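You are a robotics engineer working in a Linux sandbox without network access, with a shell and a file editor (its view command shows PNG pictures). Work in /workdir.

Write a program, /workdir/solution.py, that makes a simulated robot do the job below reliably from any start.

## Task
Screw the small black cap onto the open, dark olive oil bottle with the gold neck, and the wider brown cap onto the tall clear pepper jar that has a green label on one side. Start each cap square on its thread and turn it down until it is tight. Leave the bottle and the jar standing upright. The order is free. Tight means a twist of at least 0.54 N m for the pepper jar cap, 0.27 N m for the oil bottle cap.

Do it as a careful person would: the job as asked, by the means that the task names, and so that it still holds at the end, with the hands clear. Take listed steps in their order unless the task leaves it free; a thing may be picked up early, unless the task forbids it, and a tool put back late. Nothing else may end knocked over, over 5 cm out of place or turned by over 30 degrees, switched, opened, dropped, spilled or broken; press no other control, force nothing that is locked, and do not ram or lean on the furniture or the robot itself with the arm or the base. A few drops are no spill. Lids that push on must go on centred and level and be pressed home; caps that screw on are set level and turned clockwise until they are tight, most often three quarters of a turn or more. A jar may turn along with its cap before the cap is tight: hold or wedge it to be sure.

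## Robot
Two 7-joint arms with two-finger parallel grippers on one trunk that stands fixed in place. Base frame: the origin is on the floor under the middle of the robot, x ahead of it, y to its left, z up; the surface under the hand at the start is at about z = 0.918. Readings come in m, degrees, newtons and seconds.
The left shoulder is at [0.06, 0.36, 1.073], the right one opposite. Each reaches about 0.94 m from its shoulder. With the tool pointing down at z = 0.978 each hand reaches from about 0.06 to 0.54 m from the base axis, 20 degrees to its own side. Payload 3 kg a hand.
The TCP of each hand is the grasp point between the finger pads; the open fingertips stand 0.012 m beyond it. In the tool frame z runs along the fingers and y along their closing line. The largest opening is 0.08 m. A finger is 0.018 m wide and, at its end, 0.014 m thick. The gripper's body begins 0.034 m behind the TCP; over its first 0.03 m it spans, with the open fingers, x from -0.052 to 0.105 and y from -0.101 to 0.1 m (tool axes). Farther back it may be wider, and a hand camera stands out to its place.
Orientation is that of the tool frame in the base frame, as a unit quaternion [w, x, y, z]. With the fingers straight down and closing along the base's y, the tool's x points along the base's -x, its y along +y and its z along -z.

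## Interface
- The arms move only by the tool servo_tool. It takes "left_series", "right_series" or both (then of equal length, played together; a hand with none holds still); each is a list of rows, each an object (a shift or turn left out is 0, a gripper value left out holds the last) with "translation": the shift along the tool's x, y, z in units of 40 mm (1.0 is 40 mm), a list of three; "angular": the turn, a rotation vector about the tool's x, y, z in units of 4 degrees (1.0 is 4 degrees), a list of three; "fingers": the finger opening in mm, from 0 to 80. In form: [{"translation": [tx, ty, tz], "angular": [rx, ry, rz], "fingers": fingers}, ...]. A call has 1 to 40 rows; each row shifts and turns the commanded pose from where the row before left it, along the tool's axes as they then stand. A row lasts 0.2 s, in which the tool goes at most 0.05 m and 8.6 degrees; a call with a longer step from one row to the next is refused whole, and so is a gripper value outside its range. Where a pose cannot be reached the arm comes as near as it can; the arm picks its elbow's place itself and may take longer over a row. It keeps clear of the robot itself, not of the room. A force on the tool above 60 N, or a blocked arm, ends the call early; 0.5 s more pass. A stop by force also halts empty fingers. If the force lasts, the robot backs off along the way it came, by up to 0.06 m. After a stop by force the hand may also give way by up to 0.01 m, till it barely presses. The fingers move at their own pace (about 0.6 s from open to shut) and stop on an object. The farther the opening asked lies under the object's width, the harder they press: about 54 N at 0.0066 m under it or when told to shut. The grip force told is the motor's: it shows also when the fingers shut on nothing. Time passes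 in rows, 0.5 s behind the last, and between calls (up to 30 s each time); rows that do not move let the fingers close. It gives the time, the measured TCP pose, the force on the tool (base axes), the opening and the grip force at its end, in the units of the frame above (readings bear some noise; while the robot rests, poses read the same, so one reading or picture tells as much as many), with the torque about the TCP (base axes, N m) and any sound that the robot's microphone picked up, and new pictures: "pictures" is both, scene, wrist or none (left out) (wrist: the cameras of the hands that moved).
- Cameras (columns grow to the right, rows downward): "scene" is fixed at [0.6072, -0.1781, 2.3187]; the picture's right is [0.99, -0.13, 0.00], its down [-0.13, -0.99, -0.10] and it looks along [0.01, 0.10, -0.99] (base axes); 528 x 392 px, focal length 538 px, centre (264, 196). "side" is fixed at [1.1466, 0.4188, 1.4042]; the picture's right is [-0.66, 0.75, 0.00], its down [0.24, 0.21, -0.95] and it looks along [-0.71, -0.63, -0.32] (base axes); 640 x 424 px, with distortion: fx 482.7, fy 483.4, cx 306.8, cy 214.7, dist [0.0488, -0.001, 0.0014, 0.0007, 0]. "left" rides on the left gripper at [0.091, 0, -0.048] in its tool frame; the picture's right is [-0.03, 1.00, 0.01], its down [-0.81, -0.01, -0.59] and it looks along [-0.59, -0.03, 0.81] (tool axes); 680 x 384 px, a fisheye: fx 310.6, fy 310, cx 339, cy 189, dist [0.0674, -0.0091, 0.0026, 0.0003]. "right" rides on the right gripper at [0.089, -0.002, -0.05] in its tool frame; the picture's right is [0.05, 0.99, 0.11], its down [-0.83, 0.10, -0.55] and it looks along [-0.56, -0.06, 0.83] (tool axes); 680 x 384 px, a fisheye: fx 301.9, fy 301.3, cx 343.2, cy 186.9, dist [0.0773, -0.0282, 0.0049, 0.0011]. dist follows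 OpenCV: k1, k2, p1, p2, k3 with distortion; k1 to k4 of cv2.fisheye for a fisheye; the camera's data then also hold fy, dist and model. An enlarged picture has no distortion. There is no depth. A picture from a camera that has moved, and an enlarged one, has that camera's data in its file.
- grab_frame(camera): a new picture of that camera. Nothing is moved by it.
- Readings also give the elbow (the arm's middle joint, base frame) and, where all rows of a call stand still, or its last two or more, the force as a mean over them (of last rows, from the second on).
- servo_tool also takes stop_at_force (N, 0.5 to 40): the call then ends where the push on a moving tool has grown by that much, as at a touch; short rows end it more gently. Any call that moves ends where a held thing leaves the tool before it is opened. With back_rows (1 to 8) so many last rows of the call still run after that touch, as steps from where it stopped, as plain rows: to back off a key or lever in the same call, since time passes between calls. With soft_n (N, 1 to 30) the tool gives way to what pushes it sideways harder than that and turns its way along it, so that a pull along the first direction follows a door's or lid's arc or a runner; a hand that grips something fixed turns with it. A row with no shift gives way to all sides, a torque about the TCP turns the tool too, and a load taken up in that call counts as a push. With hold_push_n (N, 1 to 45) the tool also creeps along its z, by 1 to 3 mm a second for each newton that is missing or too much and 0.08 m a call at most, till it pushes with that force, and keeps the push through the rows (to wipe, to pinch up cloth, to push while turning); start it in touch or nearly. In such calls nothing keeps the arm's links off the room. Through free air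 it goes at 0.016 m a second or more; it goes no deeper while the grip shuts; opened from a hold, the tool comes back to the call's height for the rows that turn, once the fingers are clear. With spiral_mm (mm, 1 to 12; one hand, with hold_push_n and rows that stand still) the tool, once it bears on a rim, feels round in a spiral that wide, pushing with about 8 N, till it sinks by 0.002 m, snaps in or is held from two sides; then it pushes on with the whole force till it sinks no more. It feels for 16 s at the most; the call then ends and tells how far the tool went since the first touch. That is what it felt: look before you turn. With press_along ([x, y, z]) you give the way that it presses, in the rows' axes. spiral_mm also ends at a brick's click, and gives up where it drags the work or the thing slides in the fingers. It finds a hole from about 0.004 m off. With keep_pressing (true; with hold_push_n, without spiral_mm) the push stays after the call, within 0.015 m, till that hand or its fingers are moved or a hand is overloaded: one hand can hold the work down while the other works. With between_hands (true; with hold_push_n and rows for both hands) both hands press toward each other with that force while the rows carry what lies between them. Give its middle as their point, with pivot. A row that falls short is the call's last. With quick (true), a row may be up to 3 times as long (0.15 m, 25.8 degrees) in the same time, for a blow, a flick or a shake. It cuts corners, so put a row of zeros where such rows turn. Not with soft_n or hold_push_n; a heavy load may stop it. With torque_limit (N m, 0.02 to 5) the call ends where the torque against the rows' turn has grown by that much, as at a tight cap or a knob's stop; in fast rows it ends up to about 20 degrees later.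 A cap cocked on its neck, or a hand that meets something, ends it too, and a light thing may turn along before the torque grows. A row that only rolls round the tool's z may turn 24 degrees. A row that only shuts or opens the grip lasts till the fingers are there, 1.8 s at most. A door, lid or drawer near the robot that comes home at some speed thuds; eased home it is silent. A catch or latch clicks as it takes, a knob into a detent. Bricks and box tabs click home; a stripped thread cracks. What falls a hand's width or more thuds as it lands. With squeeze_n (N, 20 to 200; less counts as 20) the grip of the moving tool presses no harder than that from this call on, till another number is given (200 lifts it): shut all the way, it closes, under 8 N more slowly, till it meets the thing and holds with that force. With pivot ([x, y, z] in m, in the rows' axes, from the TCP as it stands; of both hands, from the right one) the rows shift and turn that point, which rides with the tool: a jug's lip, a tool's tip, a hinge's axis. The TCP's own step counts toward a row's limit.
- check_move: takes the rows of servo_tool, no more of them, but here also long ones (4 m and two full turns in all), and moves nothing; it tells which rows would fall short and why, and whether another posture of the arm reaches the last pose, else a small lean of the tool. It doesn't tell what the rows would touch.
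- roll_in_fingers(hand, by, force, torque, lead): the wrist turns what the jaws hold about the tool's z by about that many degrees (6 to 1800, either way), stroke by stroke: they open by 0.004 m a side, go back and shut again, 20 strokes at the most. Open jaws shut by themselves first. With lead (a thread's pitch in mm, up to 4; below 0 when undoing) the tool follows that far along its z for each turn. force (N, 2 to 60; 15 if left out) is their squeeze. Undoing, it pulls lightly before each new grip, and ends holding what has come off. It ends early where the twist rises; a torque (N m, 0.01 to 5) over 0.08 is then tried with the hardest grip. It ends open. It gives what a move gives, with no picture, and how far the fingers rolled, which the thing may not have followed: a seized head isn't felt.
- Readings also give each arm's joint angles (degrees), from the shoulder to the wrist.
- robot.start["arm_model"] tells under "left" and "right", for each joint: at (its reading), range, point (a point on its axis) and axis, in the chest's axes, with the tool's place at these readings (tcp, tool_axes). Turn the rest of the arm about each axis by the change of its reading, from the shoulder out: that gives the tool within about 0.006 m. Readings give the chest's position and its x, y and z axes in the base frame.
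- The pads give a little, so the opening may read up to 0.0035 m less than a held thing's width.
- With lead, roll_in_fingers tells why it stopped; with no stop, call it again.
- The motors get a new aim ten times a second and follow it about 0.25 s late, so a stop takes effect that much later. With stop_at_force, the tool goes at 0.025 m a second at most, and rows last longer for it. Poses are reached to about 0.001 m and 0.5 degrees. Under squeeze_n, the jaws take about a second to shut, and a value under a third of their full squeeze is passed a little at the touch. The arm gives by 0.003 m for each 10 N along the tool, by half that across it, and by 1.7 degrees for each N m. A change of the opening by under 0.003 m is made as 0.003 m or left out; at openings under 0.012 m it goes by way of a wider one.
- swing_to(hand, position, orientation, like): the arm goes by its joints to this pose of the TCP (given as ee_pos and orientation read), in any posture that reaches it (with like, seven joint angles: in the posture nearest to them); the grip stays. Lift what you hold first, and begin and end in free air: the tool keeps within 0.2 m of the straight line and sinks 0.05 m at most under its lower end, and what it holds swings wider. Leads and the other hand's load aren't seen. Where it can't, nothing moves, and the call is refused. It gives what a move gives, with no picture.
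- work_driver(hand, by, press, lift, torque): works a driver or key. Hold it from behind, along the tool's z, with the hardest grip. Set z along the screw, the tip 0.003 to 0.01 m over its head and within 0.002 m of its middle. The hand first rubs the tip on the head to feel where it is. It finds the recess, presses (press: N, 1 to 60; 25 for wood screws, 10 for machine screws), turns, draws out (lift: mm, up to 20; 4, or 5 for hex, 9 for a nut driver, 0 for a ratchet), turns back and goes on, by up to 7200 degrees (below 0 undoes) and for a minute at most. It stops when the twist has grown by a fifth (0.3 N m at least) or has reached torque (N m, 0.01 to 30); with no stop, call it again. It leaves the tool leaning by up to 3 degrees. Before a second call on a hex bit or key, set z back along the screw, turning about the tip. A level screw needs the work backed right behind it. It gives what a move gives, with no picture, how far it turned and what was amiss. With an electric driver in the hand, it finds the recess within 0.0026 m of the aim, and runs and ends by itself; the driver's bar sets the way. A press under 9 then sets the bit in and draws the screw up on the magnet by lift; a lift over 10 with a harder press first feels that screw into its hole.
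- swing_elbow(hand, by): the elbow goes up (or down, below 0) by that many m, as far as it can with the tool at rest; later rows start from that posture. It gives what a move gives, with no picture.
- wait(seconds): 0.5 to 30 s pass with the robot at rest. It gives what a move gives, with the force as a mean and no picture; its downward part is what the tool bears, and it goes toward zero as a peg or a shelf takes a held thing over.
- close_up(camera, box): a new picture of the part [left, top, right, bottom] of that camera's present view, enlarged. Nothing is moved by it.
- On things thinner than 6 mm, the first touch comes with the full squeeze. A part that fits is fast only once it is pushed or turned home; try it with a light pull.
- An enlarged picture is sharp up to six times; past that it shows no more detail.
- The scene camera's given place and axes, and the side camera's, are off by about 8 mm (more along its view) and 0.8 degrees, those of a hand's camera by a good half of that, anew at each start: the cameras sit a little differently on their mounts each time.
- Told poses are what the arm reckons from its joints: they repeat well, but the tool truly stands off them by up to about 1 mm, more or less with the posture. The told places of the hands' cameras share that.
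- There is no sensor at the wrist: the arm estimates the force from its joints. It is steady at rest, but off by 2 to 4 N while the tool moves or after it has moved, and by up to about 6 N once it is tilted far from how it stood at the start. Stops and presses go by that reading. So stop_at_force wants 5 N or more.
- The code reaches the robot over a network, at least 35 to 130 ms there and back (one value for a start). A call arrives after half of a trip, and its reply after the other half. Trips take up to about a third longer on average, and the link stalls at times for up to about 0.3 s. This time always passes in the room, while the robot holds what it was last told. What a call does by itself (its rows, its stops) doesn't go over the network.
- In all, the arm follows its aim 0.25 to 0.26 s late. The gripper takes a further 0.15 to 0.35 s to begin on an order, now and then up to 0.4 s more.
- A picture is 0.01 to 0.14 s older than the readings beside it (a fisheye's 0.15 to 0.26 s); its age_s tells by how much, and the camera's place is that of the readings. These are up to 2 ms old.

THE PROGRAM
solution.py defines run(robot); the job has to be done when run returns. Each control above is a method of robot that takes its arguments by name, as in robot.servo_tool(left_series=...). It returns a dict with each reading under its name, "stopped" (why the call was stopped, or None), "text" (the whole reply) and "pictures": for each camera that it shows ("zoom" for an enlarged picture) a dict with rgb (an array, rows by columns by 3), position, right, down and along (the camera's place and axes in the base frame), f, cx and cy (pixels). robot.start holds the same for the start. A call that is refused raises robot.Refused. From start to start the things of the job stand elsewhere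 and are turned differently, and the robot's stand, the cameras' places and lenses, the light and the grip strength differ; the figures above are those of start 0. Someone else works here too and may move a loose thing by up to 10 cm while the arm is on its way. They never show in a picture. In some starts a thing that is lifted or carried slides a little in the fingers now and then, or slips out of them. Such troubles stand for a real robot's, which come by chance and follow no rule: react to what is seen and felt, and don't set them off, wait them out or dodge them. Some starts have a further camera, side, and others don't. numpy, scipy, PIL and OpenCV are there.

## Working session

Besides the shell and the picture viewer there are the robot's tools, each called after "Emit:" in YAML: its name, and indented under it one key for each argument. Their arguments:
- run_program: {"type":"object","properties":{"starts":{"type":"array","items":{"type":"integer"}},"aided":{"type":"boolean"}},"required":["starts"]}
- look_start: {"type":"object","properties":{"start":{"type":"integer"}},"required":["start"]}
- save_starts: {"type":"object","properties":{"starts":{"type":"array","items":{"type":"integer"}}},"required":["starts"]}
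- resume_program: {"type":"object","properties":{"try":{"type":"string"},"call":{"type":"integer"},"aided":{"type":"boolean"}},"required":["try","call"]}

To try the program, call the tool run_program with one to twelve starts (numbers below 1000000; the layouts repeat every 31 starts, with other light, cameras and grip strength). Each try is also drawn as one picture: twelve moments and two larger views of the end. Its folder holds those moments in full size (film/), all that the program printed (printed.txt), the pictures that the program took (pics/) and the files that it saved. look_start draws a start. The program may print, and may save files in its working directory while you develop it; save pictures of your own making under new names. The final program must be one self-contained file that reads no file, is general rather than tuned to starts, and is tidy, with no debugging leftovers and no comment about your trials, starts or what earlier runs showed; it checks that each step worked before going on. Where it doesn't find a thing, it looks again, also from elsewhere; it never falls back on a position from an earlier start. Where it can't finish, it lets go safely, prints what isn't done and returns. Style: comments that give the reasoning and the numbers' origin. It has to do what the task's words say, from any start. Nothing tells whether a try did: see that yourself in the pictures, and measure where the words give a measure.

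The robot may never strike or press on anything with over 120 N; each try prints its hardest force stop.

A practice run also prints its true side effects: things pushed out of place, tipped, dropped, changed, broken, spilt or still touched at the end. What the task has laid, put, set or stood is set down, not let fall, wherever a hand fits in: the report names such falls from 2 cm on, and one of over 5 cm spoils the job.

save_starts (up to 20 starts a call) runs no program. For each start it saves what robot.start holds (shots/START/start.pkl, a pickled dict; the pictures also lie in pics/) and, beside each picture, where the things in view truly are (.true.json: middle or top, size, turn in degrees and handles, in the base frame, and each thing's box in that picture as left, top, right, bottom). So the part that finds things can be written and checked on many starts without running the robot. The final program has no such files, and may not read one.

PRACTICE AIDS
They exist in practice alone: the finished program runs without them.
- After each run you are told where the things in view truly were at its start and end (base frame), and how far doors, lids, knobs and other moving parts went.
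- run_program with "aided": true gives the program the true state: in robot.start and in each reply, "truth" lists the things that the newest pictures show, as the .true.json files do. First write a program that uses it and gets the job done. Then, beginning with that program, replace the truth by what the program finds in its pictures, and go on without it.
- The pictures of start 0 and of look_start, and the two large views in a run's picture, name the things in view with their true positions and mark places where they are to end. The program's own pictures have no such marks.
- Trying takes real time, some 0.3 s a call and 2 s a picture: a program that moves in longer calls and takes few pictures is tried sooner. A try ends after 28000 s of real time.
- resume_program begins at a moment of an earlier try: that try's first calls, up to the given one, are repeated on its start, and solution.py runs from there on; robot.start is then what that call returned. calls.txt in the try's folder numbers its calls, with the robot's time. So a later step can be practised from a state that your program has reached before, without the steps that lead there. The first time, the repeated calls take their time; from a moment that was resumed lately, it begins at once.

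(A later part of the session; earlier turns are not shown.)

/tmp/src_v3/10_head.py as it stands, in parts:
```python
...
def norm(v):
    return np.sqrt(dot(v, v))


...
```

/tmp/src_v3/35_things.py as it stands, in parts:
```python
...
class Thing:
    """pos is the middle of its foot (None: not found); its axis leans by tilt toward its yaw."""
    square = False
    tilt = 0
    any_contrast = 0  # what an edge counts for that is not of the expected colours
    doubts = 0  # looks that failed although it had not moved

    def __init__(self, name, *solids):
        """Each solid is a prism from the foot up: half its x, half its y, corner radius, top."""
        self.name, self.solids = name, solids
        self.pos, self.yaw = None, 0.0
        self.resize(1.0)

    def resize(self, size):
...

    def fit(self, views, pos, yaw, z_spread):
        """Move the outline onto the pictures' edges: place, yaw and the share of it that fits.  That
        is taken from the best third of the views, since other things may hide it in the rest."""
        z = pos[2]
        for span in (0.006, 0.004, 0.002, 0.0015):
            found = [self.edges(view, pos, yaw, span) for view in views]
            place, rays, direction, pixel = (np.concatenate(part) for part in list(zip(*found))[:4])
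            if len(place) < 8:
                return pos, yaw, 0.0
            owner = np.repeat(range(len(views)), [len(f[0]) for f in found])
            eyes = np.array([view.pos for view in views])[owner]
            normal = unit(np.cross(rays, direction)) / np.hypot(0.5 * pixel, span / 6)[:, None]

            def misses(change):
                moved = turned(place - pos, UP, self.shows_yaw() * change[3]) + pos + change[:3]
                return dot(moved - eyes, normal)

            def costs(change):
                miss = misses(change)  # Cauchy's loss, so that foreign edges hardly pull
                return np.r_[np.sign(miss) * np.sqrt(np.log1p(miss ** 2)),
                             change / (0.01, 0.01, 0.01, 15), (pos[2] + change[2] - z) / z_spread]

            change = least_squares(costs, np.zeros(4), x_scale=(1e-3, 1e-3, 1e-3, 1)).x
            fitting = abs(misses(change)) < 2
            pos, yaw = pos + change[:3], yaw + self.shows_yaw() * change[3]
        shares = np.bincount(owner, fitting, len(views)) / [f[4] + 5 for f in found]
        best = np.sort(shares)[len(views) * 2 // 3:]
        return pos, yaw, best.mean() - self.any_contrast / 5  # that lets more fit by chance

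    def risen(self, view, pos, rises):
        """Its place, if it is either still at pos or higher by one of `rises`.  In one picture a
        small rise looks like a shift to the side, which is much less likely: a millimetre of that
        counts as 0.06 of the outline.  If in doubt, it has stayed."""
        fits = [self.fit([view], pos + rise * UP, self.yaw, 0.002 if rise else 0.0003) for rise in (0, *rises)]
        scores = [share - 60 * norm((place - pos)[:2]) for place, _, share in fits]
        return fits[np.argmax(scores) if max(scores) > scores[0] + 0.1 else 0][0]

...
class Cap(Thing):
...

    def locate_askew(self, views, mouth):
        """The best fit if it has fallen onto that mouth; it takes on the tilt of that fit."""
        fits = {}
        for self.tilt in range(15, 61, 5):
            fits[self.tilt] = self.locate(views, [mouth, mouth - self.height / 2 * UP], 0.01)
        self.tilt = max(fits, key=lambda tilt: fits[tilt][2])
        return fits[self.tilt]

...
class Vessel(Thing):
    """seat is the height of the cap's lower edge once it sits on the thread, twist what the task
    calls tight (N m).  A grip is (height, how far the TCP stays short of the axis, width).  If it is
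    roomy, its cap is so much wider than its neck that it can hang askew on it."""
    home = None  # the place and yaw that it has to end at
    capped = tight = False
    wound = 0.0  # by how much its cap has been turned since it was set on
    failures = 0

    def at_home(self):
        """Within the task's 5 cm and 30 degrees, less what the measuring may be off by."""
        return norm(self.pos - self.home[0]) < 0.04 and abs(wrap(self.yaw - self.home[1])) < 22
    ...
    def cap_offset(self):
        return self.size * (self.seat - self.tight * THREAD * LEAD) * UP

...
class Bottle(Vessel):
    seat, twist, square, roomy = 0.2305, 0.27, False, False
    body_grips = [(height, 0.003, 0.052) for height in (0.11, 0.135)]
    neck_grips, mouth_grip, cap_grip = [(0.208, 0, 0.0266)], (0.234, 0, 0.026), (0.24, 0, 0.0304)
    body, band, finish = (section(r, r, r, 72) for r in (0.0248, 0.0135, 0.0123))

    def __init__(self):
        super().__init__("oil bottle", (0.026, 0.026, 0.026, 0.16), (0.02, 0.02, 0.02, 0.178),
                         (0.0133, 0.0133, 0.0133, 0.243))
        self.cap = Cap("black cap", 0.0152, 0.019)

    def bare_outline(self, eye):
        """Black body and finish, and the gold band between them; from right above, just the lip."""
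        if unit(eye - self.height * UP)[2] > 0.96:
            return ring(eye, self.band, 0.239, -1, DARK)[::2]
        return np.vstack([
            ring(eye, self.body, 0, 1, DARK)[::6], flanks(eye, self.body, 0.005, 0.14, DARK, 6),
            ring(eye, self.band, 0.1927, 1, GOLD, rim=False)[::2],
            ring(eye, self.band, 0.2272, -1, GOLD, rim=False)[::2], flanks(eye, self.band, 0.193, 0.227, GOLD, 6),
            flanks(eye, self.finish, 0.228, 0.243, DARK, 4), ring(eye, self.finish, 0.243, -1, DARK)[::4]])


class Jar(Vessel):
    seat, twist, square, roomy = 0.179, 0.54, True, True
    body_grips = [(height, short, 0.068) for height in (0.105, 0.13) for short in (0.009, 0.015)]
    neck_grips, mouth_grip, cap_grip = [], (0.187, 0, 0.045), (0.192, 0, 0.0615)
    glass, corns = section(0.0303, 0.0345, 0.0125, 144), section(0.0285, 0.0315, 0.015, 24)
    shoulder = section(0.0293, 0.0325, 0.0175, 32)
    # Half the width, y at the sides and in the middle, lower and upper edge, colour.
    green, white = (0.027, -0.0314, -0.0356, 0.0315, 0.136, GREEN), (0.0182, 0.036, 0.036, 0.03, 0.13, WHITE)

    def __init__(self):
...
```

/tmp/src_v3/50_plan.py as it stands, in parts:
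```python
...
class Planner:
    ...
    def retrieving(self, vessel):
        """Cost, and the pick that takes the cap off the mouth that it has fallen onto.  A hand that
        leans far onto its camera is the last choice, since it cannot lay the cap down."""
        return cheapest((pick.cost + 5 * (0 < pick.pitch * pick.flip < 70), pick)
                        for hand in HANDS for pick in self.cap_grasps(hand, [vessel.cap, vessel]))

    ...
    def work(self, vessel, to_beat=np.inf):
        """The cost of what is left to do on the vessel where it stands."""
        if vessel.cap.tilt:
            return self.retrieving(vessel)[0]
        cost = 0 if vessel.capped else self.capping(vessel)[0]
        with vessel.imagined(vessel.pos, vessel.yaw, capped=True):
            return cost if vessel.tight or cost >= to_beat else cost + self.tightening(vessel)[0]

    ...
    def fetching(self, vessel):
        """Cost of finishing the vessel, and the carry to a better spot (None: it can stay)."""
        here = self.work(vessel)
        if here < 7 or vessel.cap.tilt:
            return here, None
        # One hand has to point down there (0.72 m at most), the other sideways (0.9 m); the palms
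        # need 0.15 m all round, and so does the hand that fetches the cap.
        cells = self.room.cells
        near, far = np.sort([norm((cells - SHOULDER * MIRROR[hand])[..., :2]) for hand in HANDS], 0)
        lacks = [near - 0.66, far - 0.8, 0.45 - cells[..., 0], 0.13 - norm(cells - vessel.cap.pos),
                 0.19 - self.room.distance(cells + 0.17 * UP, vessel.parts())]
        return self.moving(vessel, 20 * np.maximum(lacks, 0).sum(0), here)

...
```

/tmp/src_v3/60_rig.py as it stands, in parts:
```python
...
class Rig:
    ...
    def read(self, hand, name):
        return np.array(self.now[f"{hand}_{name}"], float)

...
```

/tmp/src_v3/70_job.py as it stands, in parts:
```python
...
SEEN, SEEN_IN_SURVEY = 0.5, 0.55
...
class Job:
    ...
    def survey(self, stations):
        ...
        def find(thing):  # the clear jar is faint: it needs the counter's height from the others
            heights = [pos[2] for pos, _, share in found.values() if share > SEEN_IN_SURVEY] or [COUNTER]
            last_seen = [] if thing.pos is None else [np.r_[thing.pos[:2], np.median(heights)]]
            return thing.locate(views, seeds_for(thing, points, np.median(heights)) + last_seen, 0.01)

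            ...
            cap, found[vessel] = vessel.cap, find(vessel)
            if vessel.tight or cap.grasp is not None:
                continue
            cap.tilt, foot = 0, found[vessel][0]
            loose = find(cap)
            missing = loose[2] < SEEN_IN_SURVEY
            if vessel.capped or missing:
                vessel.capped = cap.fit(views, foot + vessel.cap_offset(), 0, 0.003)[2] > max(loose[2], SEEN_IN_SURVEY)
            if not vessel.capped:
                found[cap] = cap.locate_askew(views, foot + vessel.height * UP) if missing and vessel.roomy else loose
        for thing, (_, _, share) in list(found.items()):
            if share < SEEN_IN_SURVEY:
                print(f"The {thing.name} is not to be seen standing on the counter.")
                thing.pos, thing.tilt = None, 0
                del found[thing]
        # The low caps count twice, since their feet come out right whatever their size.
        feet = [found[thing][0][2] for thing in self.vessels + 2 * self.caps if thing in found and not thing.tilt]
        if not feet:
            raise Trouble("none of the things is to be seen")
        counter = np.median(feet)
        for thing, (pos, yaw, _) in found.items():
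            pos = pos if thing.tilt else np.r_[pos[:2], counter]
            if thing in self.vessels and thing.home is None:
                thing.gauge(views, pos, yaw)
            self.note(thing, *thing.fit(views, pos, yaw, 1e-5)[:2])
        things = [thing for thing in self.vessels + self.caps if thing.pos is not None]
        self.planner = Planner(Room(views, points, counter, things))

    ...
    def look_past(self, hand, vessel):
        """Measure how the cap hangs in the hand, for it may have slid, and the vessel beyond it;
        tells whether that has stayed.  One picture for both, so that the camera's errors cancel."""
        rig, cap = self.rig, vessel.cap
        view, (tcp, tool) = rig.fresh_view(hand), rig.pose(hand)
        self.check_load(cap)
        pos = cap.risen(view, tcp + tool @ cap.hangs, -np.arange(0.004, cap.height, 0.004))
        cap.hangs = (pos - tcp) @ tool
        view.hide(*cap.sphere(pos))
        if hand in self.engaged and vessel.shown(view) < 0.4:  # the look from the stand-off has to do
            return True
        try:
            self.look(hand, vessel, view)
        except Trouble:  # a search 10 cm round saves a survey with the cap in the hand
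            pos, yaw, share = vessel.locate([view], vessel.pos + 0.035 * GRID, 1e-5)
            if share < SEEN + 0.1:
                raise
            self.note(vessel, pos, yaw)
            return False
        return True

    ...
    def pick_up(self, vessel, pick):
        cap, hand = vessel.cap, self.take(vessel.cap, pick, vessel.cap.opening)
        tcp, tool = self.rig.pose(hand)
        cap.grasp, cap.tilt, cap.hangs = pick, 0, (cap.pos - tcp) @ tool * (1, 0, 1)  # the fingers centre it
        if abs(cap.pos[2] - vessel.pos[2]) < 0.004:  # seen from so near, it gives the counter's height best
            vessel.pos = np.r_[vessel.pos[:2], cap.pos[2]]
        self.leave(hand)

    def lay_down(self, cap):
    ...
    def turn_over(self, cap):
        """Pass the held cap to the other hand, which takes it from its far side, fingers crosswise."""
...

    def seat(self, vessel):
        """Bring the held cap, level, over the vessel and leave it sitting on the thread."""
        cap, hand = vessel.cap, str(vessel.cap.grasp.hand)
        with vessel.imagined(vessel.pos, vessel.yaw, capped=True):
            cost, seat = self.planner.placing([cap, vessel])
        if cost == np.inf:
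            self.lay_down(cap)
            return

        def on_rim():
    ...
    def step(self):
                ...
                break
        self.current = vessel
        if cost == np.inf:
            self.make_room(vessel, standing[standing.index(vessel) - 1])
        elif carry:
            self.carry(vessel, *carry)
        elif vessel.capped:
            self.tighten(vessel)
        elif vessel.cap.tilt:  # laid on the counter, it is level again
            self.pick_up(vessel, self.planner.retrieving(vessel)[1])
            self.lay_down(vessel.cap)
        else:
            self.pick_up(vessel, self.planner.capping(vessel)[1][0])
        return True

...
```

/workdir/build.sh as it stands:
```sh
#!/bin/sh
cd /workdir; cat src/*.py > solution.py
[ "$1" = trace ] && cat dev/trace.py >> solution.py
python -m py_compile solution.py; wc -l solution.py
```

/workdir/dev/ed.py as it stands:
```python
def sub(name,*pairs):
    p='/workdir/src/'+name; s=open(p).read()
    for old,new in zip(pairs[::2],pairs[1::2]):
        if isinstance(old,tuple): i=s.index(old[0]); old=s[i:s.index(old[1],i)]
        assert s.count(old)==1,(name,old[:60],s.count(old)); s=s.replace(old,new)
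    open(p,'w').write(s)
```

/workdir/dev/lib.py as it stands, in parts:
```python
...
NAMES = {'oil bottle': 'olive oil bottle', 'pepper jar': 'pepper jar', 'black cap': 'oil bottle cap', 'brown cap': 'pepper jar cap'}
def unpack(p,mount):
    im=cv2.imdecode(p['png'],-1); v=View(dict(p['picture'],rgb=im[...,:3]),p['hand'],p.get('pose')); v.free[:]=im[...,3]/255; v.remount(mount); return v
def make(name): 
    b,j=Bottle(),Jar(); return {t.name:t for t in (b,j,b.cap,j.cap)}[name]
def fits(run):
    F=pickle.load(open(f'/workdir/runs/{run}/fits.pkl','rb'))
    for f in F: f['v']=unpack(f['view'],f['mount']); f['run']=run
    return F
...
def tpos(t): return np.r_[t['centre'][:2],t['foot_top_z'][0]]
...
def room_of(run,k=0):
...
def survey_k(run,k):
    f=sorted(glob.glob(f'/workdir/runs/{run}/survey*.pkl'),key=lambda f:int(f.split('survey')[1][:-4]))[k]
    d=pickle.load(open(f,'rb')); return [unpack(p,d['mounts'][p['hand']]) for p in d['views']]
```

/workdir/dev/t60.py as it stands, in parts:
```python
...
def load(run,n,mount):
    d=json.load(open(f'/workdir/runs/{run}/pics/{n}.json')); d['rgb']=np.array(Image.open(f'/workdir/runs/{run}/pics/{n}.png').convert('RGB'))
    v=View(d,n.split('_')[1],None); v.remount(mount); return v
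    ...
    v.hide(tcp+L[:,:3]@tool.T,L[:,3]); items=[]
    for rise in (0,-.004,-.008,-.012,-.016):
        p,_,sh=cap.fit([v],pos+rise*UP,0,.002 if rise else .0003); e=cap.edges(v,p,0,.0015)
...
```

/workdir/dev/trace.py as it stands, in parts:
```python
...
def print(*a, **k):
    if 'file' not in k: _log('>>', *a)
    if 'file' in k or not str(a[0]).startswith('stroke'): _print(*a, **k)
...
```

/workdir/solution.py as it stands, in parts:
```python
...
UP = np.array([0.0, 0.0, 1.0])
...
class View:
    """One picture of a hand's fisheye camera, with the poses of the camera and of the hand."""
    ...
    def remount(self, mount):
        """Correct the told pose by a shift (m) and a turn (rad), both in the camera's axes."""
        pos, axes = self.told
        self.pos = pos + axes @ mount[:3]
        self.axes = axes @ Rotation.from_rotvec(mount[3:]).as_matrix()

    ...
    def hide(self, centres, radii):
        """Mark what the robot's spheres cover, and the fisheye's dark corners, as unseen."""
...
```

View /tmp/a.png

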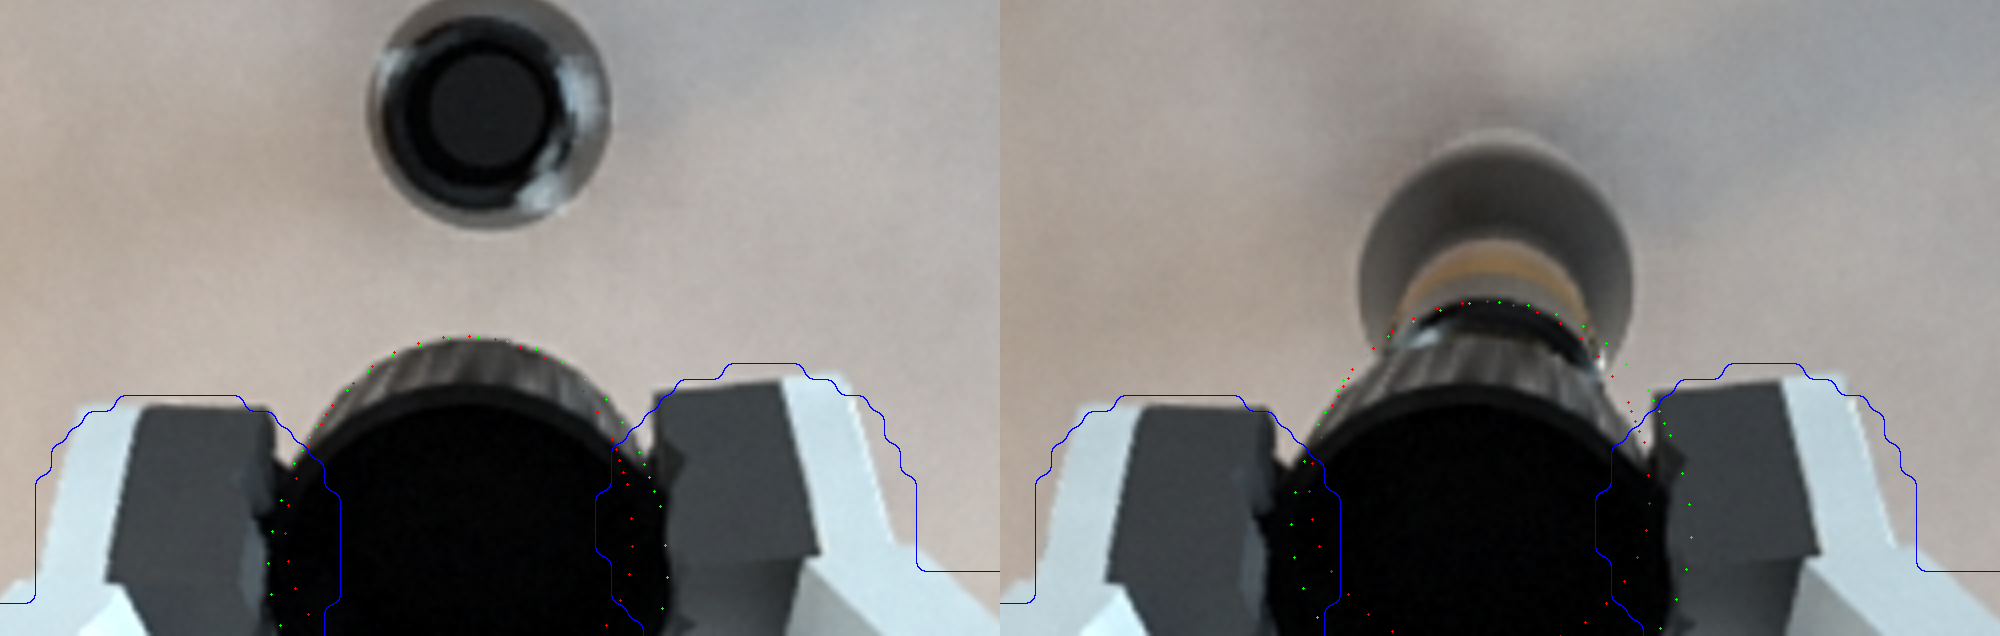

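```bash
cd /workdir && export OMP_NUM_THREADS=1 OPENBLAS_NUM_THREADS=1 && python - <<'EOF'
exec(open('dev/ed.py').read())
sub('35_things.py',
'''    def fit(self, views, pos, yaw, z_spread):
''','''    def fit(self, views, pos, yaw, z_spread, spans=(0.006, 0.004, 0.002, 0.0015)):
''','''        for span in (0.006, 0.004, 0.002, 0.0015):
''','''        for span in spans:
''')
EOF
cat > dev/t61.py <<'EOF'
exec(open('/workdir/dev/lib.py').read())
import re,os
out=[]
for lg in sorted(glob.glob('/workdir/runs/0[3-7]*/log.txt')):
    run=lg.split('/')[-2]
    if not os.path.exists(f'/workdir/runs/{run}/fits.pkl'): continue
    F=pickle.load(open(f'/workdir/runs/{run}/fits.pkl','rb'))
    keys=set(re.findall(r'fit risen (\w+ cap) \[([^\]]*)\]',open(lg).read())); keys={(k,tuple(np.round(list(map(float,p.split())),4))) for k,p in keys}
    for f in F:
        if (f['name'],tuple(np.round(f['out'][0],4))) in keys:
            f['run']=run; out.append(f)
print(len(out)); pickle.dump(out,open('/workdir/out/inhand.pkl','wb'))
EOF
python dev/t61.py; cat > dev/t62.py <<'EOF'
exec(open('/workdir/dev/lib.py').read())
F=pickle.load(open('/workdir/out/inhand.pkl','rb')); R=[]
for i,f in enumerate(F):
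    v=unpack(f['view'],f['mount']); cap=make(f['name']); pos=f['pos']
    near=i and F[i-1]['run']==f['run'] and F[i-1]['name']==f['name'] and f['n']-F[i-1]['n']<25
    a=cap.fit([v],pos,0,.0003); b=cap.fit([v],pos,0,.0003,(.0015,.0015))
    t=f['truth'].get(NAMES[f['name']]); err=(pos-tpos(t))*1000 if t else np.full(3,np.nan)
    R.append((f['name'][:5]=='black',near,norm((a[0]-pos)[:2])*1000,a[2],norm((b[0]-pos)[:2])*1000,b[2]))
    if R[-1][2]>1.3 or R[-1][4]>1.1 or b[2]<.52 or abs(err[2])>2.5: print(f['run'],f['n'],f['name'],'near' if near else 'far ','pitch %.0f'%(np.degrees(np.arcsin(-f['pose'][1][2,2]))*np.sign(-f['pose'][1][2,0])),'wide %.1f %.2f narrow %.1f %.2f'%R[-1][2:],'prior err',err.round(1))
R=np.array(R,float)
for k in (1,0):
  for nr in (0,1):
    r=R[(R[:,0]==k)&(R[:,1]==nr)]; print('black' if k else 'brown','near' if nr else 'far',len(r),[np.percentile(r[:,c],(5,50,95)).round(2).tolist() for c in range(2,6)])
EOF
python dev/t62.py; sed -i 's/    for rise in (0,-.004,-.008,-.012,-.016):/    print(cap.fit([v],pos,0,.0003,(.0015,.0015)),pos)\n    for rise in (0,-.016):/' dev/t60.py; python dev/t60.py
```

```text
298
031_start19 142 brown cap far  pitch -80 wide 4.4 0.77 narrow 1.8 0.22 prior err [4.2 1.2 0.5]
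031_start20 141 brown cap far  pitch -90 wide 4.7 0.47 narrow 0.0 0.00 prior err [-0.5 -0.1  6.5]
032_start28 146 brown cap far  pitch 80 wide 4.0 0.27 narrow 1.3 0.19 prior err [0.8 0.6 5.1]
068_start26 80 brown cap far  pitch -90 wide 0.2 0.51 narrow 0.3 0.51 prior err [-0.   0.3 -0.6]
068_start30 36 brown cap far  pitch 90 wide 1.1 0.68 narrow 1.1 0.70 prior err [0.3 0.2 2.2]
069_start1 307 brown cap far  pitch 50 wide 50.5 0.33 narrow 1.2 0.23 prior err [-0.3  3.8  0.8]
069_start12 301 brown cap near pitch -50 wide 0.8 0.47 narrow 0.5 0.49 prior err [-0.2  1.   0.8]
069_start12 318 brown cap near pitch -50 wide 0.6 0.56 narrow 0.5 0.47 prior err [-0.8  1.5  1.4]
069_start12 352 brown cap near pitch -50 wide 0.5 0.47 narrow 0.5 0.47 prior err [-1.2  0.1  1.5]
069_start12 621 brown cap near pitch 80 wide 1.5 0.69 narrow 1.6 0.66 prior err [0.4 0.4 0.8]
black far 35 [[0.11, 0.34, 0.62], [0.57, 0.71, 0.77], [0.11, 0.35, 0.62], [0.57, 0.71, 0.77]]
black near 47 [[0.15, 0.33, 0.78], [0.59, 0.71, 0.77], [0.15, 0.32, 0.78], [0.59, 0.71, 0.77]]
brown far 69 [[0.14, 0.43, 2.88], [0.52, 0.71, 0.79], [0.13, 0.41, 1.06], [0.34, 0.71, 0.79]]
brown near 147 [[0.08, 0.3, 0.77], [0.6, 0.71, 0.78], [0.08, 0.31, 0.75], [0.6, 0.71, 0.79]]
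(array([0.4701, 0.059 , 1.2161]), np.float64(0.0), np.float64(0.67)) [0.4695 0.0589 1.2161]
091_left 0 [0.6 0.1 0. ] share 0.67 score 0.63 found 15 seen 15
091_left -0.016 [  2.5   2.3 -14.3] share 0.51 score 0.31 found 16 seen 16
(array([0.4615, 0.0278, 1.1886]), np.float64(0.0), np.float64(0.52)) [0.4611 0.0278 1.1886]
094_left 0 [-2.1 -2.3 -0. ] share 0.49 score 0.30 found 17 seen 18
094_left -0.016 [ -0.1  -0.1 -17. ] share 0.35 score 0.34 found 20 seen 23
```

```bash
cd /workdir && export OMP_NUM_THREADS=1 OPENBLAS_NUM_THREADS=1 && grep -n "tilt\|roomy" src/*.py | cut -c1-170 && python - <<'EOF'
exec(open('dev/ed.py').read())
sub('35_things.py',
'''    tilt = 0
''','''    tilt = 0
    perched = False  # true of a cap that lies on its vessel's mouth, but not on the thread
''',
('    def locate_askew(self, views, mouth):','            fits[self.tilt] = self.locate'),
'''    def locate_on(self, views, mouth, tilts):
        """The best fit if it has fallen onto that mouth; it takes on the tilt of that fit."""
        fits = {}
        for self.tilt in tilts:
''',
'''A grip is (height, how far the TCP stays short of the axis, width).  If it is
    roomy, its cap is so much wider than its neck that it can hang askew on it."""''',
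'''A grip is (height, how far the TCP stays short of the axis, width).  tilts
    are those at which its cap can lie on its mouth: one much wider than the neck can hang askew."""''',
'seat, twist, square, roomy = 0.2305, 0.27, False, False','seat, twist, square, tilts = 0.2305, 0.27, False, [0]',
'seat, twist, square, roomy = 0.179, 0.54, True, True','seat, twist, square, tilts = 0.179, 0.54, True, [0, *range(15, 61, 5)]')
sub('50_plan.py',
'''        if vessel.cap.tilt:
''','''        if vessel.cap.perched:
''','here < 7 or vessel.cap.tilt','here < 7 or vessel.cap.perched')
sub('70_job.py',
'''            if not vessel.capped:
                found[cap] = cap.locate_askew(views, foot + vessel.height * UP) if missing and vessel.roomy else loose
''','''            cap.perched = missing and not vessel.capped
            if not vessel.capped:
                found[cap] = cap.locate_on(views, foot + vessel.height * UP, vessel.tilts) if missing else loose
''',
'thing in found and not thing.tilt]','thing in found and not thing.perched]',
'pos = pos if thing.tilt else','pos = pos if thing.perched else',
'''        pos = cap.risen(view, tcp + tool @ cap.hangs, -np.arange(0.004, cap.height, 0.004))
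''','''        hung = tcp + tool @ cap.hangs
        pos, _, share = cap.fit([view], hung, 0, 0.0003, (0.0015, 0.0015))  # a wider search may catch on the neck
        if share < SEEN - 0.1:
            pos = cap.risen(view, hung, -np.arange(0.004, cap.height, 0.004))
''',
'''        cap.grasp, cap.tilt, cap.hangs = pick, 0, (cap.pos - tcp) @ tool * (1, 0, 1)  # the fingers centre it
''','''        cap.grasp, cap.tilt, cap.perched = pick, 0, False
        cap.hangs = (cap.pos - tcp) @ tool * (1, 0, 1)  # the fingers centre it
''',
'''    def seat(self, vessel):
''','''    def retrieve(self, vessel):
        """Take the cap off the mouth and lay it down, which levels it.  If it lay flat, it is upside down."""
        cap, flat = vessel.cap, not vessel.cap.tilt
        self.pick_up(vessel, self.planner.retrieving(vessel)[1])
        if flat:
            self.turn_over(cap)
        self.lay_down(cap)

    def seat(self, vessel):
''',
('        elif vessel.cap.tilt:','        else:\n            self.pick_up(vessel, self.planner.capping'),
'''        elif vessel.cap.perched:
            self.retrieve(vessel)
''')
EOF
./build.sh; awk 'length>120' solution.py
cat > dev/t63.py <<'EOF'
exec(open('/workdir/dev/lib.py').read())
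from PIL import Image
import os
M={'left': np.array([-0.0002,  0.0007,  0.0018,  0.0049, -0.0058, -0.0007]), 'right': np.array([-0.0003, -0.0007,  0.0046,  0.0039, -0.004 , -0.0087])}
def load(f):
    d=json.load(open(f[:-3]+'json')); d['rgb']=np.array(Image.open(f).convert('RGB')); h=f.split('_')[-1][:-4]
    v=View(d,h,None); v.remount(M[h]); v.hide(np.array([[0,0,9.]]),np.array([.01])); return v
for lo,hi in ((5,22),(54,69),(115,129),(347,359)):
    V=[load(f) for f in sorted(glob.glob('/workdir/runs/075_start890349/pics/*.png')) if lo<=int(os.path.basename(f)[:3])<=hi]
    b=Bottle(); foot=np.array([.46,.027,.919]); print(lo,b.cap.locate_on(V,foot+b.height*UP,b.tilts),'seated',b.cap.fit(V,foot+b.cap_offset(),0,.003))
for run in sorted(glob.glob('/workdir/runs/06[23]_start*')):
    run=run.split('/')[-1]; V=survey_k(run,0); p,T=room_of(run); s=''
    for ves in T[:2]:
        r=ves.cap.locate_on(V,ves.pos+ves.height*UP,[0]); s+=' %s dz %.0f share %.2f seated %.2f'%(ves.name,(r[0][2]-ves.pos[2]-ves.height)*1000,r[2],ves.cap.fit(V,ves.pos+ves.cap_offset(),0,.003)[2])
    print(run,s)
EOF
python dev/t63.py; grep -n "locate\|not to be" runs/069_start26/log.txt | sed -n 18,48p | cut -c1-150
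```

```text
src/35_things.py:63:    """pos is the middle of its foot (None: not found); its axis leans by tilt toward its yaw."""
src/35_things.py:65:    tilt = 0
src/35_things.py:83:        return Rotation.from_euler("yz", (self.tilt, yaw), degrees=True).as_matrix()
src/35_things.py:86:        return self.square or self.tilt > 0
src/35_things.py:208:        """The best fit if it has fallen onto that mouth; it takes on the tilt of that fit."""
src/35_things.py:210:        for self.tilt in range(15, 61, 5):
src/35_things.py:211:            fits[self.tilt] = self.locate(views, [mouth, mouth - self.height / 2 * UP], 0.01)
src/35_things.py:212:        self.tilt = max(fits, key=lambda tilt: fits[tilt][2])
src/35_things.py:213:        return fits[self.tilt]
src/35_things.py:224:    roomy, its cap is so much wider than its neck that it can hang askew on it."""
src/35_things.py:283:    seat, twist, square, roomy = 0.2305, 0.27, False, False
src/35_things.py:305:    seat, twist, square, roomy = 0.179, 0.54, True, True
src/50_plan.py:84:        lean = Rotation.from_rotvec(np.radians(things[0].tilt) * heading(things[0].yaw + 90)).as_matrix()
src/50_plan.py:110:        yaws = cap.yaw + np.array([-20, 0, 20, 160, 180, 200]) if cap.tilt else np.arange(0, 360, 15.0)
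src/50_plan.py:202:        if vessel.cap.tilt:
src/50_plan.py:262:        if here < 7 or vessel.cap.tilt:
src/70_job.py:69:            cap.tilt, foot = 0, found[vessel][0]
src/70_job.py:75:                found[cap] = cap.locate_askew(views, foot + vessel.height * UP) if missing and vessel.roomy else loose
src/70_job.py:79:                thing.pos, thing.tilt = None, 0
src/70_job.py:82:        feet = [found[thing][0][2] for thing in self.vessels + 2 * self.caps if thing in found and not thing.tilt]
src/70_job.py:87:            pos = pos if thing.tilt else np.r_[pos[:2], counter]
src/70_job.py:237:        cap.grasp, cap.tilt, cap.hangs = pick, 0, (cap.pos - tcp) @ tool * (1, 0, 1)  # the fingers centre it
src/70_job.py:479:        elif vessel.cap.tilt:  # laid on the counter, it is level again
1850 solution.py
5 (array([0.4583, 0.0277, 1.1414]), np.float64(0.0), np.float64(0.3092963435374149)) seated (array([0.4619, 0.0262, 1.1468]), np.float64(0.0), np.float64(0.2730505952380952))
54 (array([0.4646, 0.0256, 1.1427]), np.float64(0.0), np.float64(0.2908014455782313)) seated (array([0.4643, 0.0253, 1.1438]), np.float64(0.0), np.float64(0.2932461734693877))
115 (array([0.4624, 0.0267, 1.1611]), np.float64(0.0), np.float64(0.7035268976011458)) seated (array([0.4622, 0.0265, 1.1471]), np.float64(0.0), np.float64(0.4510047095761381))
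347 (array([0.4627, 0.0271, 1.1606]), np.float64(0.0), np.float64(0.7229868197278911)) seated (array([0.4624, 0.0269, 1.1472]), np.float64(0.0), np.float64(0.4916943027210883))
733:1855 locate brown cap [0.4813 0.1327 1.1064] yaw 20.6 share 0.63 ERR [-3.7 -1.3  0.4] yaw -40.4 tilt 180
734:1857 locate brown cap [0.4882 0.1343 1.1063] yaw 187.4 share 0.62 ERR [3.2 0.3 0.3] yaw 126.4 tilt 180
735:1859 locate brown cap [0.4891 0.133  1.1066] yaw 171.6 share 0.64 ERR [ 4.1 -1.   0.6] yaw 110.6 tilt 180
736:1860 locate brown cap [0.4899 0.1332 1.107 ] yaw 174.8 share 0.63 ERR [ 4.9 -0.8  1. ] yaw 113.8 tilt 180
737:1862 locate brown cap [0.4907 0.133  1.1077] yaw 172.9 share 0.65 ERR [ 5.7 -1.   1.7] yaw 111.9 tilt 180
738:1863 locate brown cap [0.4915 0.1334 1.1082] yaw 177.1 share 0.66 ERR [ 6.5 -0.6  2.2] yaw 116.1 tilt 180
739:1865 locate brown cap [0.4923 0.1331 1.1092] yaw 175.6 share 0.67 ERR [ 7.3 -0.9  3.2] yaw 114.6 tilt 180
740:1867 locate brown cap [0.4931 0.1333 1.11  ] yaw 176.7 share 0.62 ERR [ 8.1 -0.7  4. ] yaw 115.7 tilt 180
741:1868 locate brown cap [0.4937 0.1333 1.1107] yaw 177.9 share 0.60 ERR [ 8.7 -0.7  4.7] yaw 116.9 tilt 180
742:1870 locate brown cap [0.4857 0.1231 1.1103] yaw 97.7 share 0.59 ERR [  0.7 -10.9   4.3] yaw 36.7 tilt 180
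781:1979 locate oil bottle [ 0.4374 -0.0772  0.9087] yaw 0.0 share 0.77 ERR [-1.6 -0.2 -0.3] yaw -21.0 tilt 0
782:1986 locate pepper jar [0.4792 0.1285 0.9081] yaw 72.3 share 0.75 ERR [-0.8 -1.5 -0.9] yaw 0.3 tilt 0
783:1987 locate brown cap [0.8187 0.1774 0.9177] yaw 175.2 share 0.33 ERR [ 333.7   43.4 -188.3] yaw 114.2 tilt 180
785:1989 locate brown cap [0.4857 0.1304 1.1049] yaw 123.7 share 0.63 ERR [ 0.7 -3.6 -1.1] yaw 62.7 tilt 180
786:1990 locate brown cap [0.4877 0.1321 1.1053] yaw 174.1 share 0.55 ERR [ 2.7 -1.9 -0.7] yaw 113.1 tilt 180
787:1992 locate brown cap [0.4887 0.1316 1.1053] yaw 166.6 share 0.56 ERR [ 3.7 -2.4 -0.7] yaw 105.6 tilt 180
788:1993 locate brown cap [0.4897 0.1314 1.1058] yaw 168.4 share 0.58 ERR [ 4.7 -2.6 -0.2] yaw 107.4 tilt 180
789:1995 locate brown cap [0.4907 0.1317 1.1064] yaw 172.0 share 0.58 ERR [ 5.7 -2.3  0.4] yaw 111.0 tilt 180
790:1997 locate brown cap [0.4914 0.1336 1.1072] yaw 184.8 share 0.57 ERR [ 6.4 -0.4  1.2] yaw 123.8 tilt 180
791:1999 locate brown cap [0.4923 0.1332 1.1072] yaw 182.5 share 0.56 ERR [ 7.3 -0.8  1.2] yaw 121.5 tilt 180
792:2000 locate brown cap [0.4838 0.1241 1.109 ] yaw 89.0 share 0.62 ERR [-1.2 -9.9  3. ] yaw 28.0 tilt 180
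793:2002 locate brown cap [0.4833 0.1241 1.1102] yaw 86.9 share 0.57 ERR [-1.7 -9.9  4.2] yaw 25.9 tilt 180
794:2003 locate brown cap [0.4831 0.124  1.1111] yaw 86.2 share 0.50 ERR [ -1.9 -10.    5.1] yaw 25.2 tilt 180
833:2115 locate oil bottle [ 0.438  -0.0771  0.909 ] yaw 0.0 share 0.81 ERR [-1.  -0.1 -0. ] yaw -21.0 tilt 0
834:2123 locate pepper jar [0.4794 0.1298 0.9087] yaw 72.5 share 0.74 ERR [-0.6 -0.2 -0.3] yaw 0.5 tilt 0
835:2124 locate brown cap [0.8577 0.1991 0.9198] yaw 123.8 share 0.35 ERR [ 372.7   65.1 -186.2] yaw 62.8 tilt 180
837:2126 locate brown cap [0.4814 0.1327 1.1064] yaw 27.1 share 0.66 ERR [-3.6 -1.3  0.4] yaw -33.9 tilt 180
838:2127 locate brown cap [0.4883 0.1341 1.1064] yaw 179.2 share 0.64 ERR [3.3 0.1 0.4] yaw 118.2 tilt 180
839:2129 locate brown cap [0.4892 0.1341 1.1066] yaw 176.9 share 0.61 ERR [4.2 0.1 0.6] yaw 115.9 tilt 180
840:2131 locate brown cap [0.4899 0.1338 1.1071] yaw 174.5 share 0.61 ERR [ 4.9 -0.2  1.1] yaw 113.5 tilt 180
841:2132 locate brown cap [0.4908 0.134  1.1076] yaw 177.2 share 0.62 ERR [5.8 0.  1.6] yaw 116.2 tilt 180Traceback (most recent call last):
  File "/workdir/dev/t63.py", line 12, in <module>
    run=run.split('/')[-1]; V=survey_k(run,0); p,T=room_of(run); s=''
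                              ~~~~~~~~^^^^^^^
  File "<string>", line 71, in survey_k
IndexError: list index out of range
```

```bash
cd /workdir && export OMP_NUM_THREADS=1 OPENBLAS_NUM_THREADS=1 && python - <<'EOF'
exec(open('dev/ed.py').read())
sub('70_job.py',
('            cap.tilt, foot = 0, found[vessel][0]','        for thing, (_, _, share) in list'),
'''            cap.tilt, foot = 0, found[vessel][0]
            loose = find(cap)
            missing = loose[2] < SEEN_IN_SURVEY
            seated = cap.fit(views, foot + vessel.cap_offset(), 0, 0.003)[2] if vessel.capped or missing else 0
            if missing:
                loose = cap.locate_on(views, foot + vessel.height * UP, vessel.tilts)
            # That search fits a seated cap as well, so it has to be clearly better.
            vessel.capped = seated > max(loose[2] - 0.1 * missing, SEEN_IN_SURVEY)
            if vessel.capped:
                cap.tilt, cap.perched = 0, False
            else:
                found[cap], cap.perched = loose, missing
''')
EOF
cat > dev/t64.py <<'EOF'
exec(open('/workdir/dev/lib.py').read())
for run in ['069_start26','069_start1','069_start13','068_start24','076_start890349']:
    n=len(glob.glob(f'/workdir/runs/{run}/room*.pkl'))
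    for k in range(min(n,7)):
        V=survey_k(run,k); p,T=room_of(run,k); s=''
        for ves in T[:2]:
            ves.cap.yaw=0.; se=ves.cap.fit(V,ves.pos+ves.cap_offset(),0,.003)[2]
            r=ves.cap.locate_on(V,ves.pos+ves.height*UP,ves.tilts[::2]); s+=' | %s tilt %d dz %.0f share %.2f seated %.2f'%(ves.name[:3],ves.cap.tilt,(r[0][2]-ves.pos[2]-ves.height)*1000,r[2],se)
        print(run,k,s,flush=True)
EOF
python dev/t64.py
```

```text
069_start26 0  | oil tilt 0 dz -18 share 0.34 seated 0.35 | pep tilt 60 dz -28 share 0.35 seated 0.26
069_start26 1  | oil tilt 0 dz -17 share 0.34 seated 0.28 | pep tilt 60 dz -25 share 0.34 seated 0.24
069_start26 2  | oil tilt 0 dz -15 share 0.80 seated 0.80 | pep tilt 60 dz -26 share 0.36 seated 0.27
069_start26 3  | oil tilt 0 dz -15 share 0.81 seated 0.81 | pep tilt 60 dz -25 share 0.34 seated 0.32
069_start26 4  | oil tilt 0 dz -15 share 0.82 seated 0.82 | pep tilt 0 dz 0 share 0.81 seated 0.29
069_start26 5  | oil tilt 0 dz -15 share 0.80 seated 0.80 | pep tilt 0 dz 0 share 0.81 seated 0.33
069_start26 6  | oil tilt 0 dz -15 share 0.81 seated 0.81 | pep tilt 0 dz 0 share 0.81 seated 0.29
069_start1 0  | oil tilt 0 dz -15 share 0.30 seated 0.29 | pep tilt 0 dz 2 share 0.32 seated 0.29
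069_start1 1  | oil tilt 0 dz -15 share 0.29 seated 0.30 | pep tilt 20 dz 3 share 0.31 seated 0.33
069_start1 2  | oil tilt 0 dz -15 share 0.28 seated 0.28 | pep tilt 50 dz -0 share 0.32 seated 0.24
069_start1 3  | oil tilt 0 dz -15 share 0.30 seated 0.29 | pep tilt 30 dz -12 share 0.78 seated 0.47
069_start1 4  | oil tilt 0 dz -15 share 0.29 seated 0.30 | pep tilt 50 dz -9 share 0.30 seated 0.25
069_start1 5  | oil tilt 0 dz -16 share 0.25 seated 0.24 | pep tilt 0 dz -21 share 0.77 seated 0.76
069_start1 6  | oil tilt 0 dz -15 share 0.30 seated 0.29 | pep tilt 0 dz -21 share 0.79 seated 0.80
069_start13 0  | oil tilt 0 dz -13 share 0.28 seated 0.28 | pep tilt 40 dz 1 share 0.29 seated 0.27
069_start13 1  | oil tilt 0 dz -14 share 0.29 seated 0.30 | pep tilt 40 dz -26 share 0.39 seated 0.24
069_start13 2  | oil tilt 0 dz 7 share 0.29 seated 0.32 | pep tilt 20 dz -18 share 0.34 seated 0.22
069_start13 3  | oil tilt 0 dz -14 share 0.26 seated 0.28 | pep tilt 50 dz 1 share 0.28 seated 0.23
069_start13 4  | oil tilt 0 dz -14 share 0.27 seated 0.27 | pep tilt 50 dz -29 share 0.38 seated 0.21
069_start13 5  | oil tilt 0 dz -15 share 0.27 seated 0.28 | pep tilt 0 dz -21 share 0.79 seated 0.78
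069_start13 6  | oil tilt 0 dz -15 share 0.28 seated 0.29 | pep tilt 0 dz -21 share 0.79 seated 0.79
068_start24 0  | oil tilt 0 dz -14 share 0.25 seated 0.26 | pep tilt 50 dz -2 share 0.37 seated 0.21
068_start24 1  | oil tilt 0 dz -14 share 0.33 seated 0.32 | pep tilt 60 dz -16 share 0.35 seated 0.27
068_start24 2  | oil tilt 0 dz -18 share 0.24 seated 0.18 | pep tilt 50 dz -20 share 0.29 seated 0.24
068_start24 3  | oil tilt 0 dz -17 share 0.27 seated 0.26 | pep tilt 60 dz -22 share 0.36 seated 0.23
068_start24 4  | oil tilt 0 dz -14 share 0.27 seated 0.28 | pep tilt 60 dz -20 share 0.35 seated 0.23
068_start24 5  | oil tilt 0 dz -15 share 0.15 seated 0.15 | pep tilt 60 dz -22 share 0.36 seated 0.17
068_start24 6  | oil tilt 0 dz 6 share 0.24 seated 0.24 | pep tilt 60 dz -20 share 0.36 seated 0.18
076_start890349 0  | oil tilt 0 dz -17 share 0.30 seated 0.30 | pep tilt 20 dz -7 share 0.34 seated 0.25
```

```bash
cd /workdir; ./build.sh trace
```

```text
1932 solution.py
```

Emit:
resume_program:
  try: "075_start890349"
  call: 88
  aided: true

```text
start 890349: the program ran to its end; ended at 799 s after 337 calls; force stops 0; side effects: none; picture: runs/078_start890349/film.png
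truly, at the start (base frame, m): olive oil bottle middle [0.46, 0.027, 1.04], turned -93.0 degrees; pepper jar middle [0.468, -0.174, 1.017], turned -135.0 degrees; vinegar bottle cap middle [0.483, -0.319, 1.179], turned -165.0 degrees; paper bag middle [0.495, -0.314, 1.051]; vinegar bottle middle [0.483, -0.318, 1.053], turned -165.0 degrees; paper towel roll middle [0.439, -0.6, 1.08], turned -125.0 degrees; oil bottle cap middle [0.605, 0.083, 0.928], turned -139.0 degrees; salt jar clasp middle [0.649, 0.353, 1.004], turned to 0.0 degrees (shut 0.0, open 100.0); salt jar lid middle [0.68, 0.323, 0.999], turned to -0.0 degrees (shut 0.0, open 125.0)
truly, at the end (base frame, m): olive oil bottle middle [0.463, 0.028, 1.04], turned -91.0 degrees; pepper jar middle [0.467, -0.173, 1.017], turned -133.0 degrees; vinegar bottle cap middle [0.483, -0.319, 1.179], turned -165.0 degrees; paper towel roll middle [0.439, -0.6, 1.08], turned -125.0 degrees; pepper jar cap middle [0.467, -0.173, 1.107], turned 36.0 degrees; paper bag middle [0.495, -0.314, 1.051]; vinegar bottle middle [0.483, -0.318, 1.053], turned -165.0 degrees
truly, parts that move: salt jar clasp turns from 0 (shut) to 100 (open) degrees: 0 at the start, 0 to 0 on the way, 0 at the end; salt jar lid turns from 0 (shut) to 125 (open) degrees: -0 at the start, -0 to -0 on the way, -0 at the end
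The pepper jar is not to be seen standing on the counter.
The brown cap is not to be seen standing on the counter.
The black cap is tight on the oil bottle: 0.69 N m after 273 degrees.
The brown cap is tight on the pepper jar: 0.89 N m after 273 degrees.
calls 337 real 910
```

Emit:
resume_program:
  try: "075_start890349"
  call: 38
  aided: true

```text
start 890349: the program ran to its end; ended at 1434 s after 707 calls; force stops 0; side effects: none; picture: runs/079_start890349/film.png
truly, at the start (base frame, m): olive oil bottle middle [0.46, 0.027, 1.04], turned -93.0 degrees; pepper jar middle [0.468, -0.174, 1.017], turned -135.0 degrees; vinegar bottle cap middle [0.483, -0.319, 1.179], turned -165.0 degrees; paper bag middle [0.495, -0.314, 1.051]; vinegar bottle middle [0.483, -0.318, 1.053], turned -165.0 degrees; paper towel roll middle [0.439, -0.6, 1.08], turned -125.0 degrees; oil bottle cap middle [0.605, 0.083, 0.928], turned -139.0 degrees; salt jar clasp middle [0.649, 0.353, 1.004], turned to 0.0 degrees (shut 0.0, open 100.0); salt jar lid middle [0.68, 0.323, 0.999], turned to -0.0 degrees (shut 0.0, open 125.0)
truly, at the end (base frame, m): olive oil bottle middle [0.46, 0.018, 1.04], turned -93.0 degrees; pepper jar middle [0.468, -0.172, 1.017], turned -135.0 degrees; vinegar bottle cap middle [0.483, -0.319, 1.179], turned -165.0 degrees; paper towel roll middle [0.439, -0.6, 1.08], turned -125.0 degrees; pepper jar cap middle [0.468, -0.172, 1.107], turned -88.0 degrees; paper bag middle [0.495, -0.314, 1.051]; vinegar bottle middle [0.483, -0.318, 1.053], turned -165.0 degrees
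truly, parts that move: salt jar clasp turns from 0 (shut) to 100 (open) degrees: 0 at the start, 0 to 0 on the way, 0 at the end; salt jar lid turns from 0 (shut) to 125 (open) degrees: -0 at the start, -0 to -0 on the way, -0 at the end; food cupboard right door turns from 0 (shut) to 105 (open) degrees: 0 at the start, 0 to 0 on the way, 0 at the end
Looking again, since the right arm was stopped: stopped in row 8 (right hand): the held thing left the tool; the commanded pose is now the measured one.
Looking again, since the black cap did not go over the neck.
Looking again, since the left arm was stopped: stopped (left hand): the held thing left the tool; the commanded pose is now the measured one.
The black cap is tight on the oil bottle: 0.64 N m after 277 degrees.
Looking again, since the right arm was stopped: stopped (right hand): the held thing left the tool; the commanded pose is now the measured one.
Looking again, since the left arm was stopped: stopped in row 6 (left hand): the held thing left the tool; the commanded pose is now the measured one.
Looking again, since the brown cap did not go over the neck.
The brown cap is tight on the pepper jar: 0.98 N m after 273 degrees.
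Looking again, since the right arm was stopped: stopped in row 5 (right hand): the held thing left the tool; the commanded pose is now the measured one.
calls 707 real 1967
```

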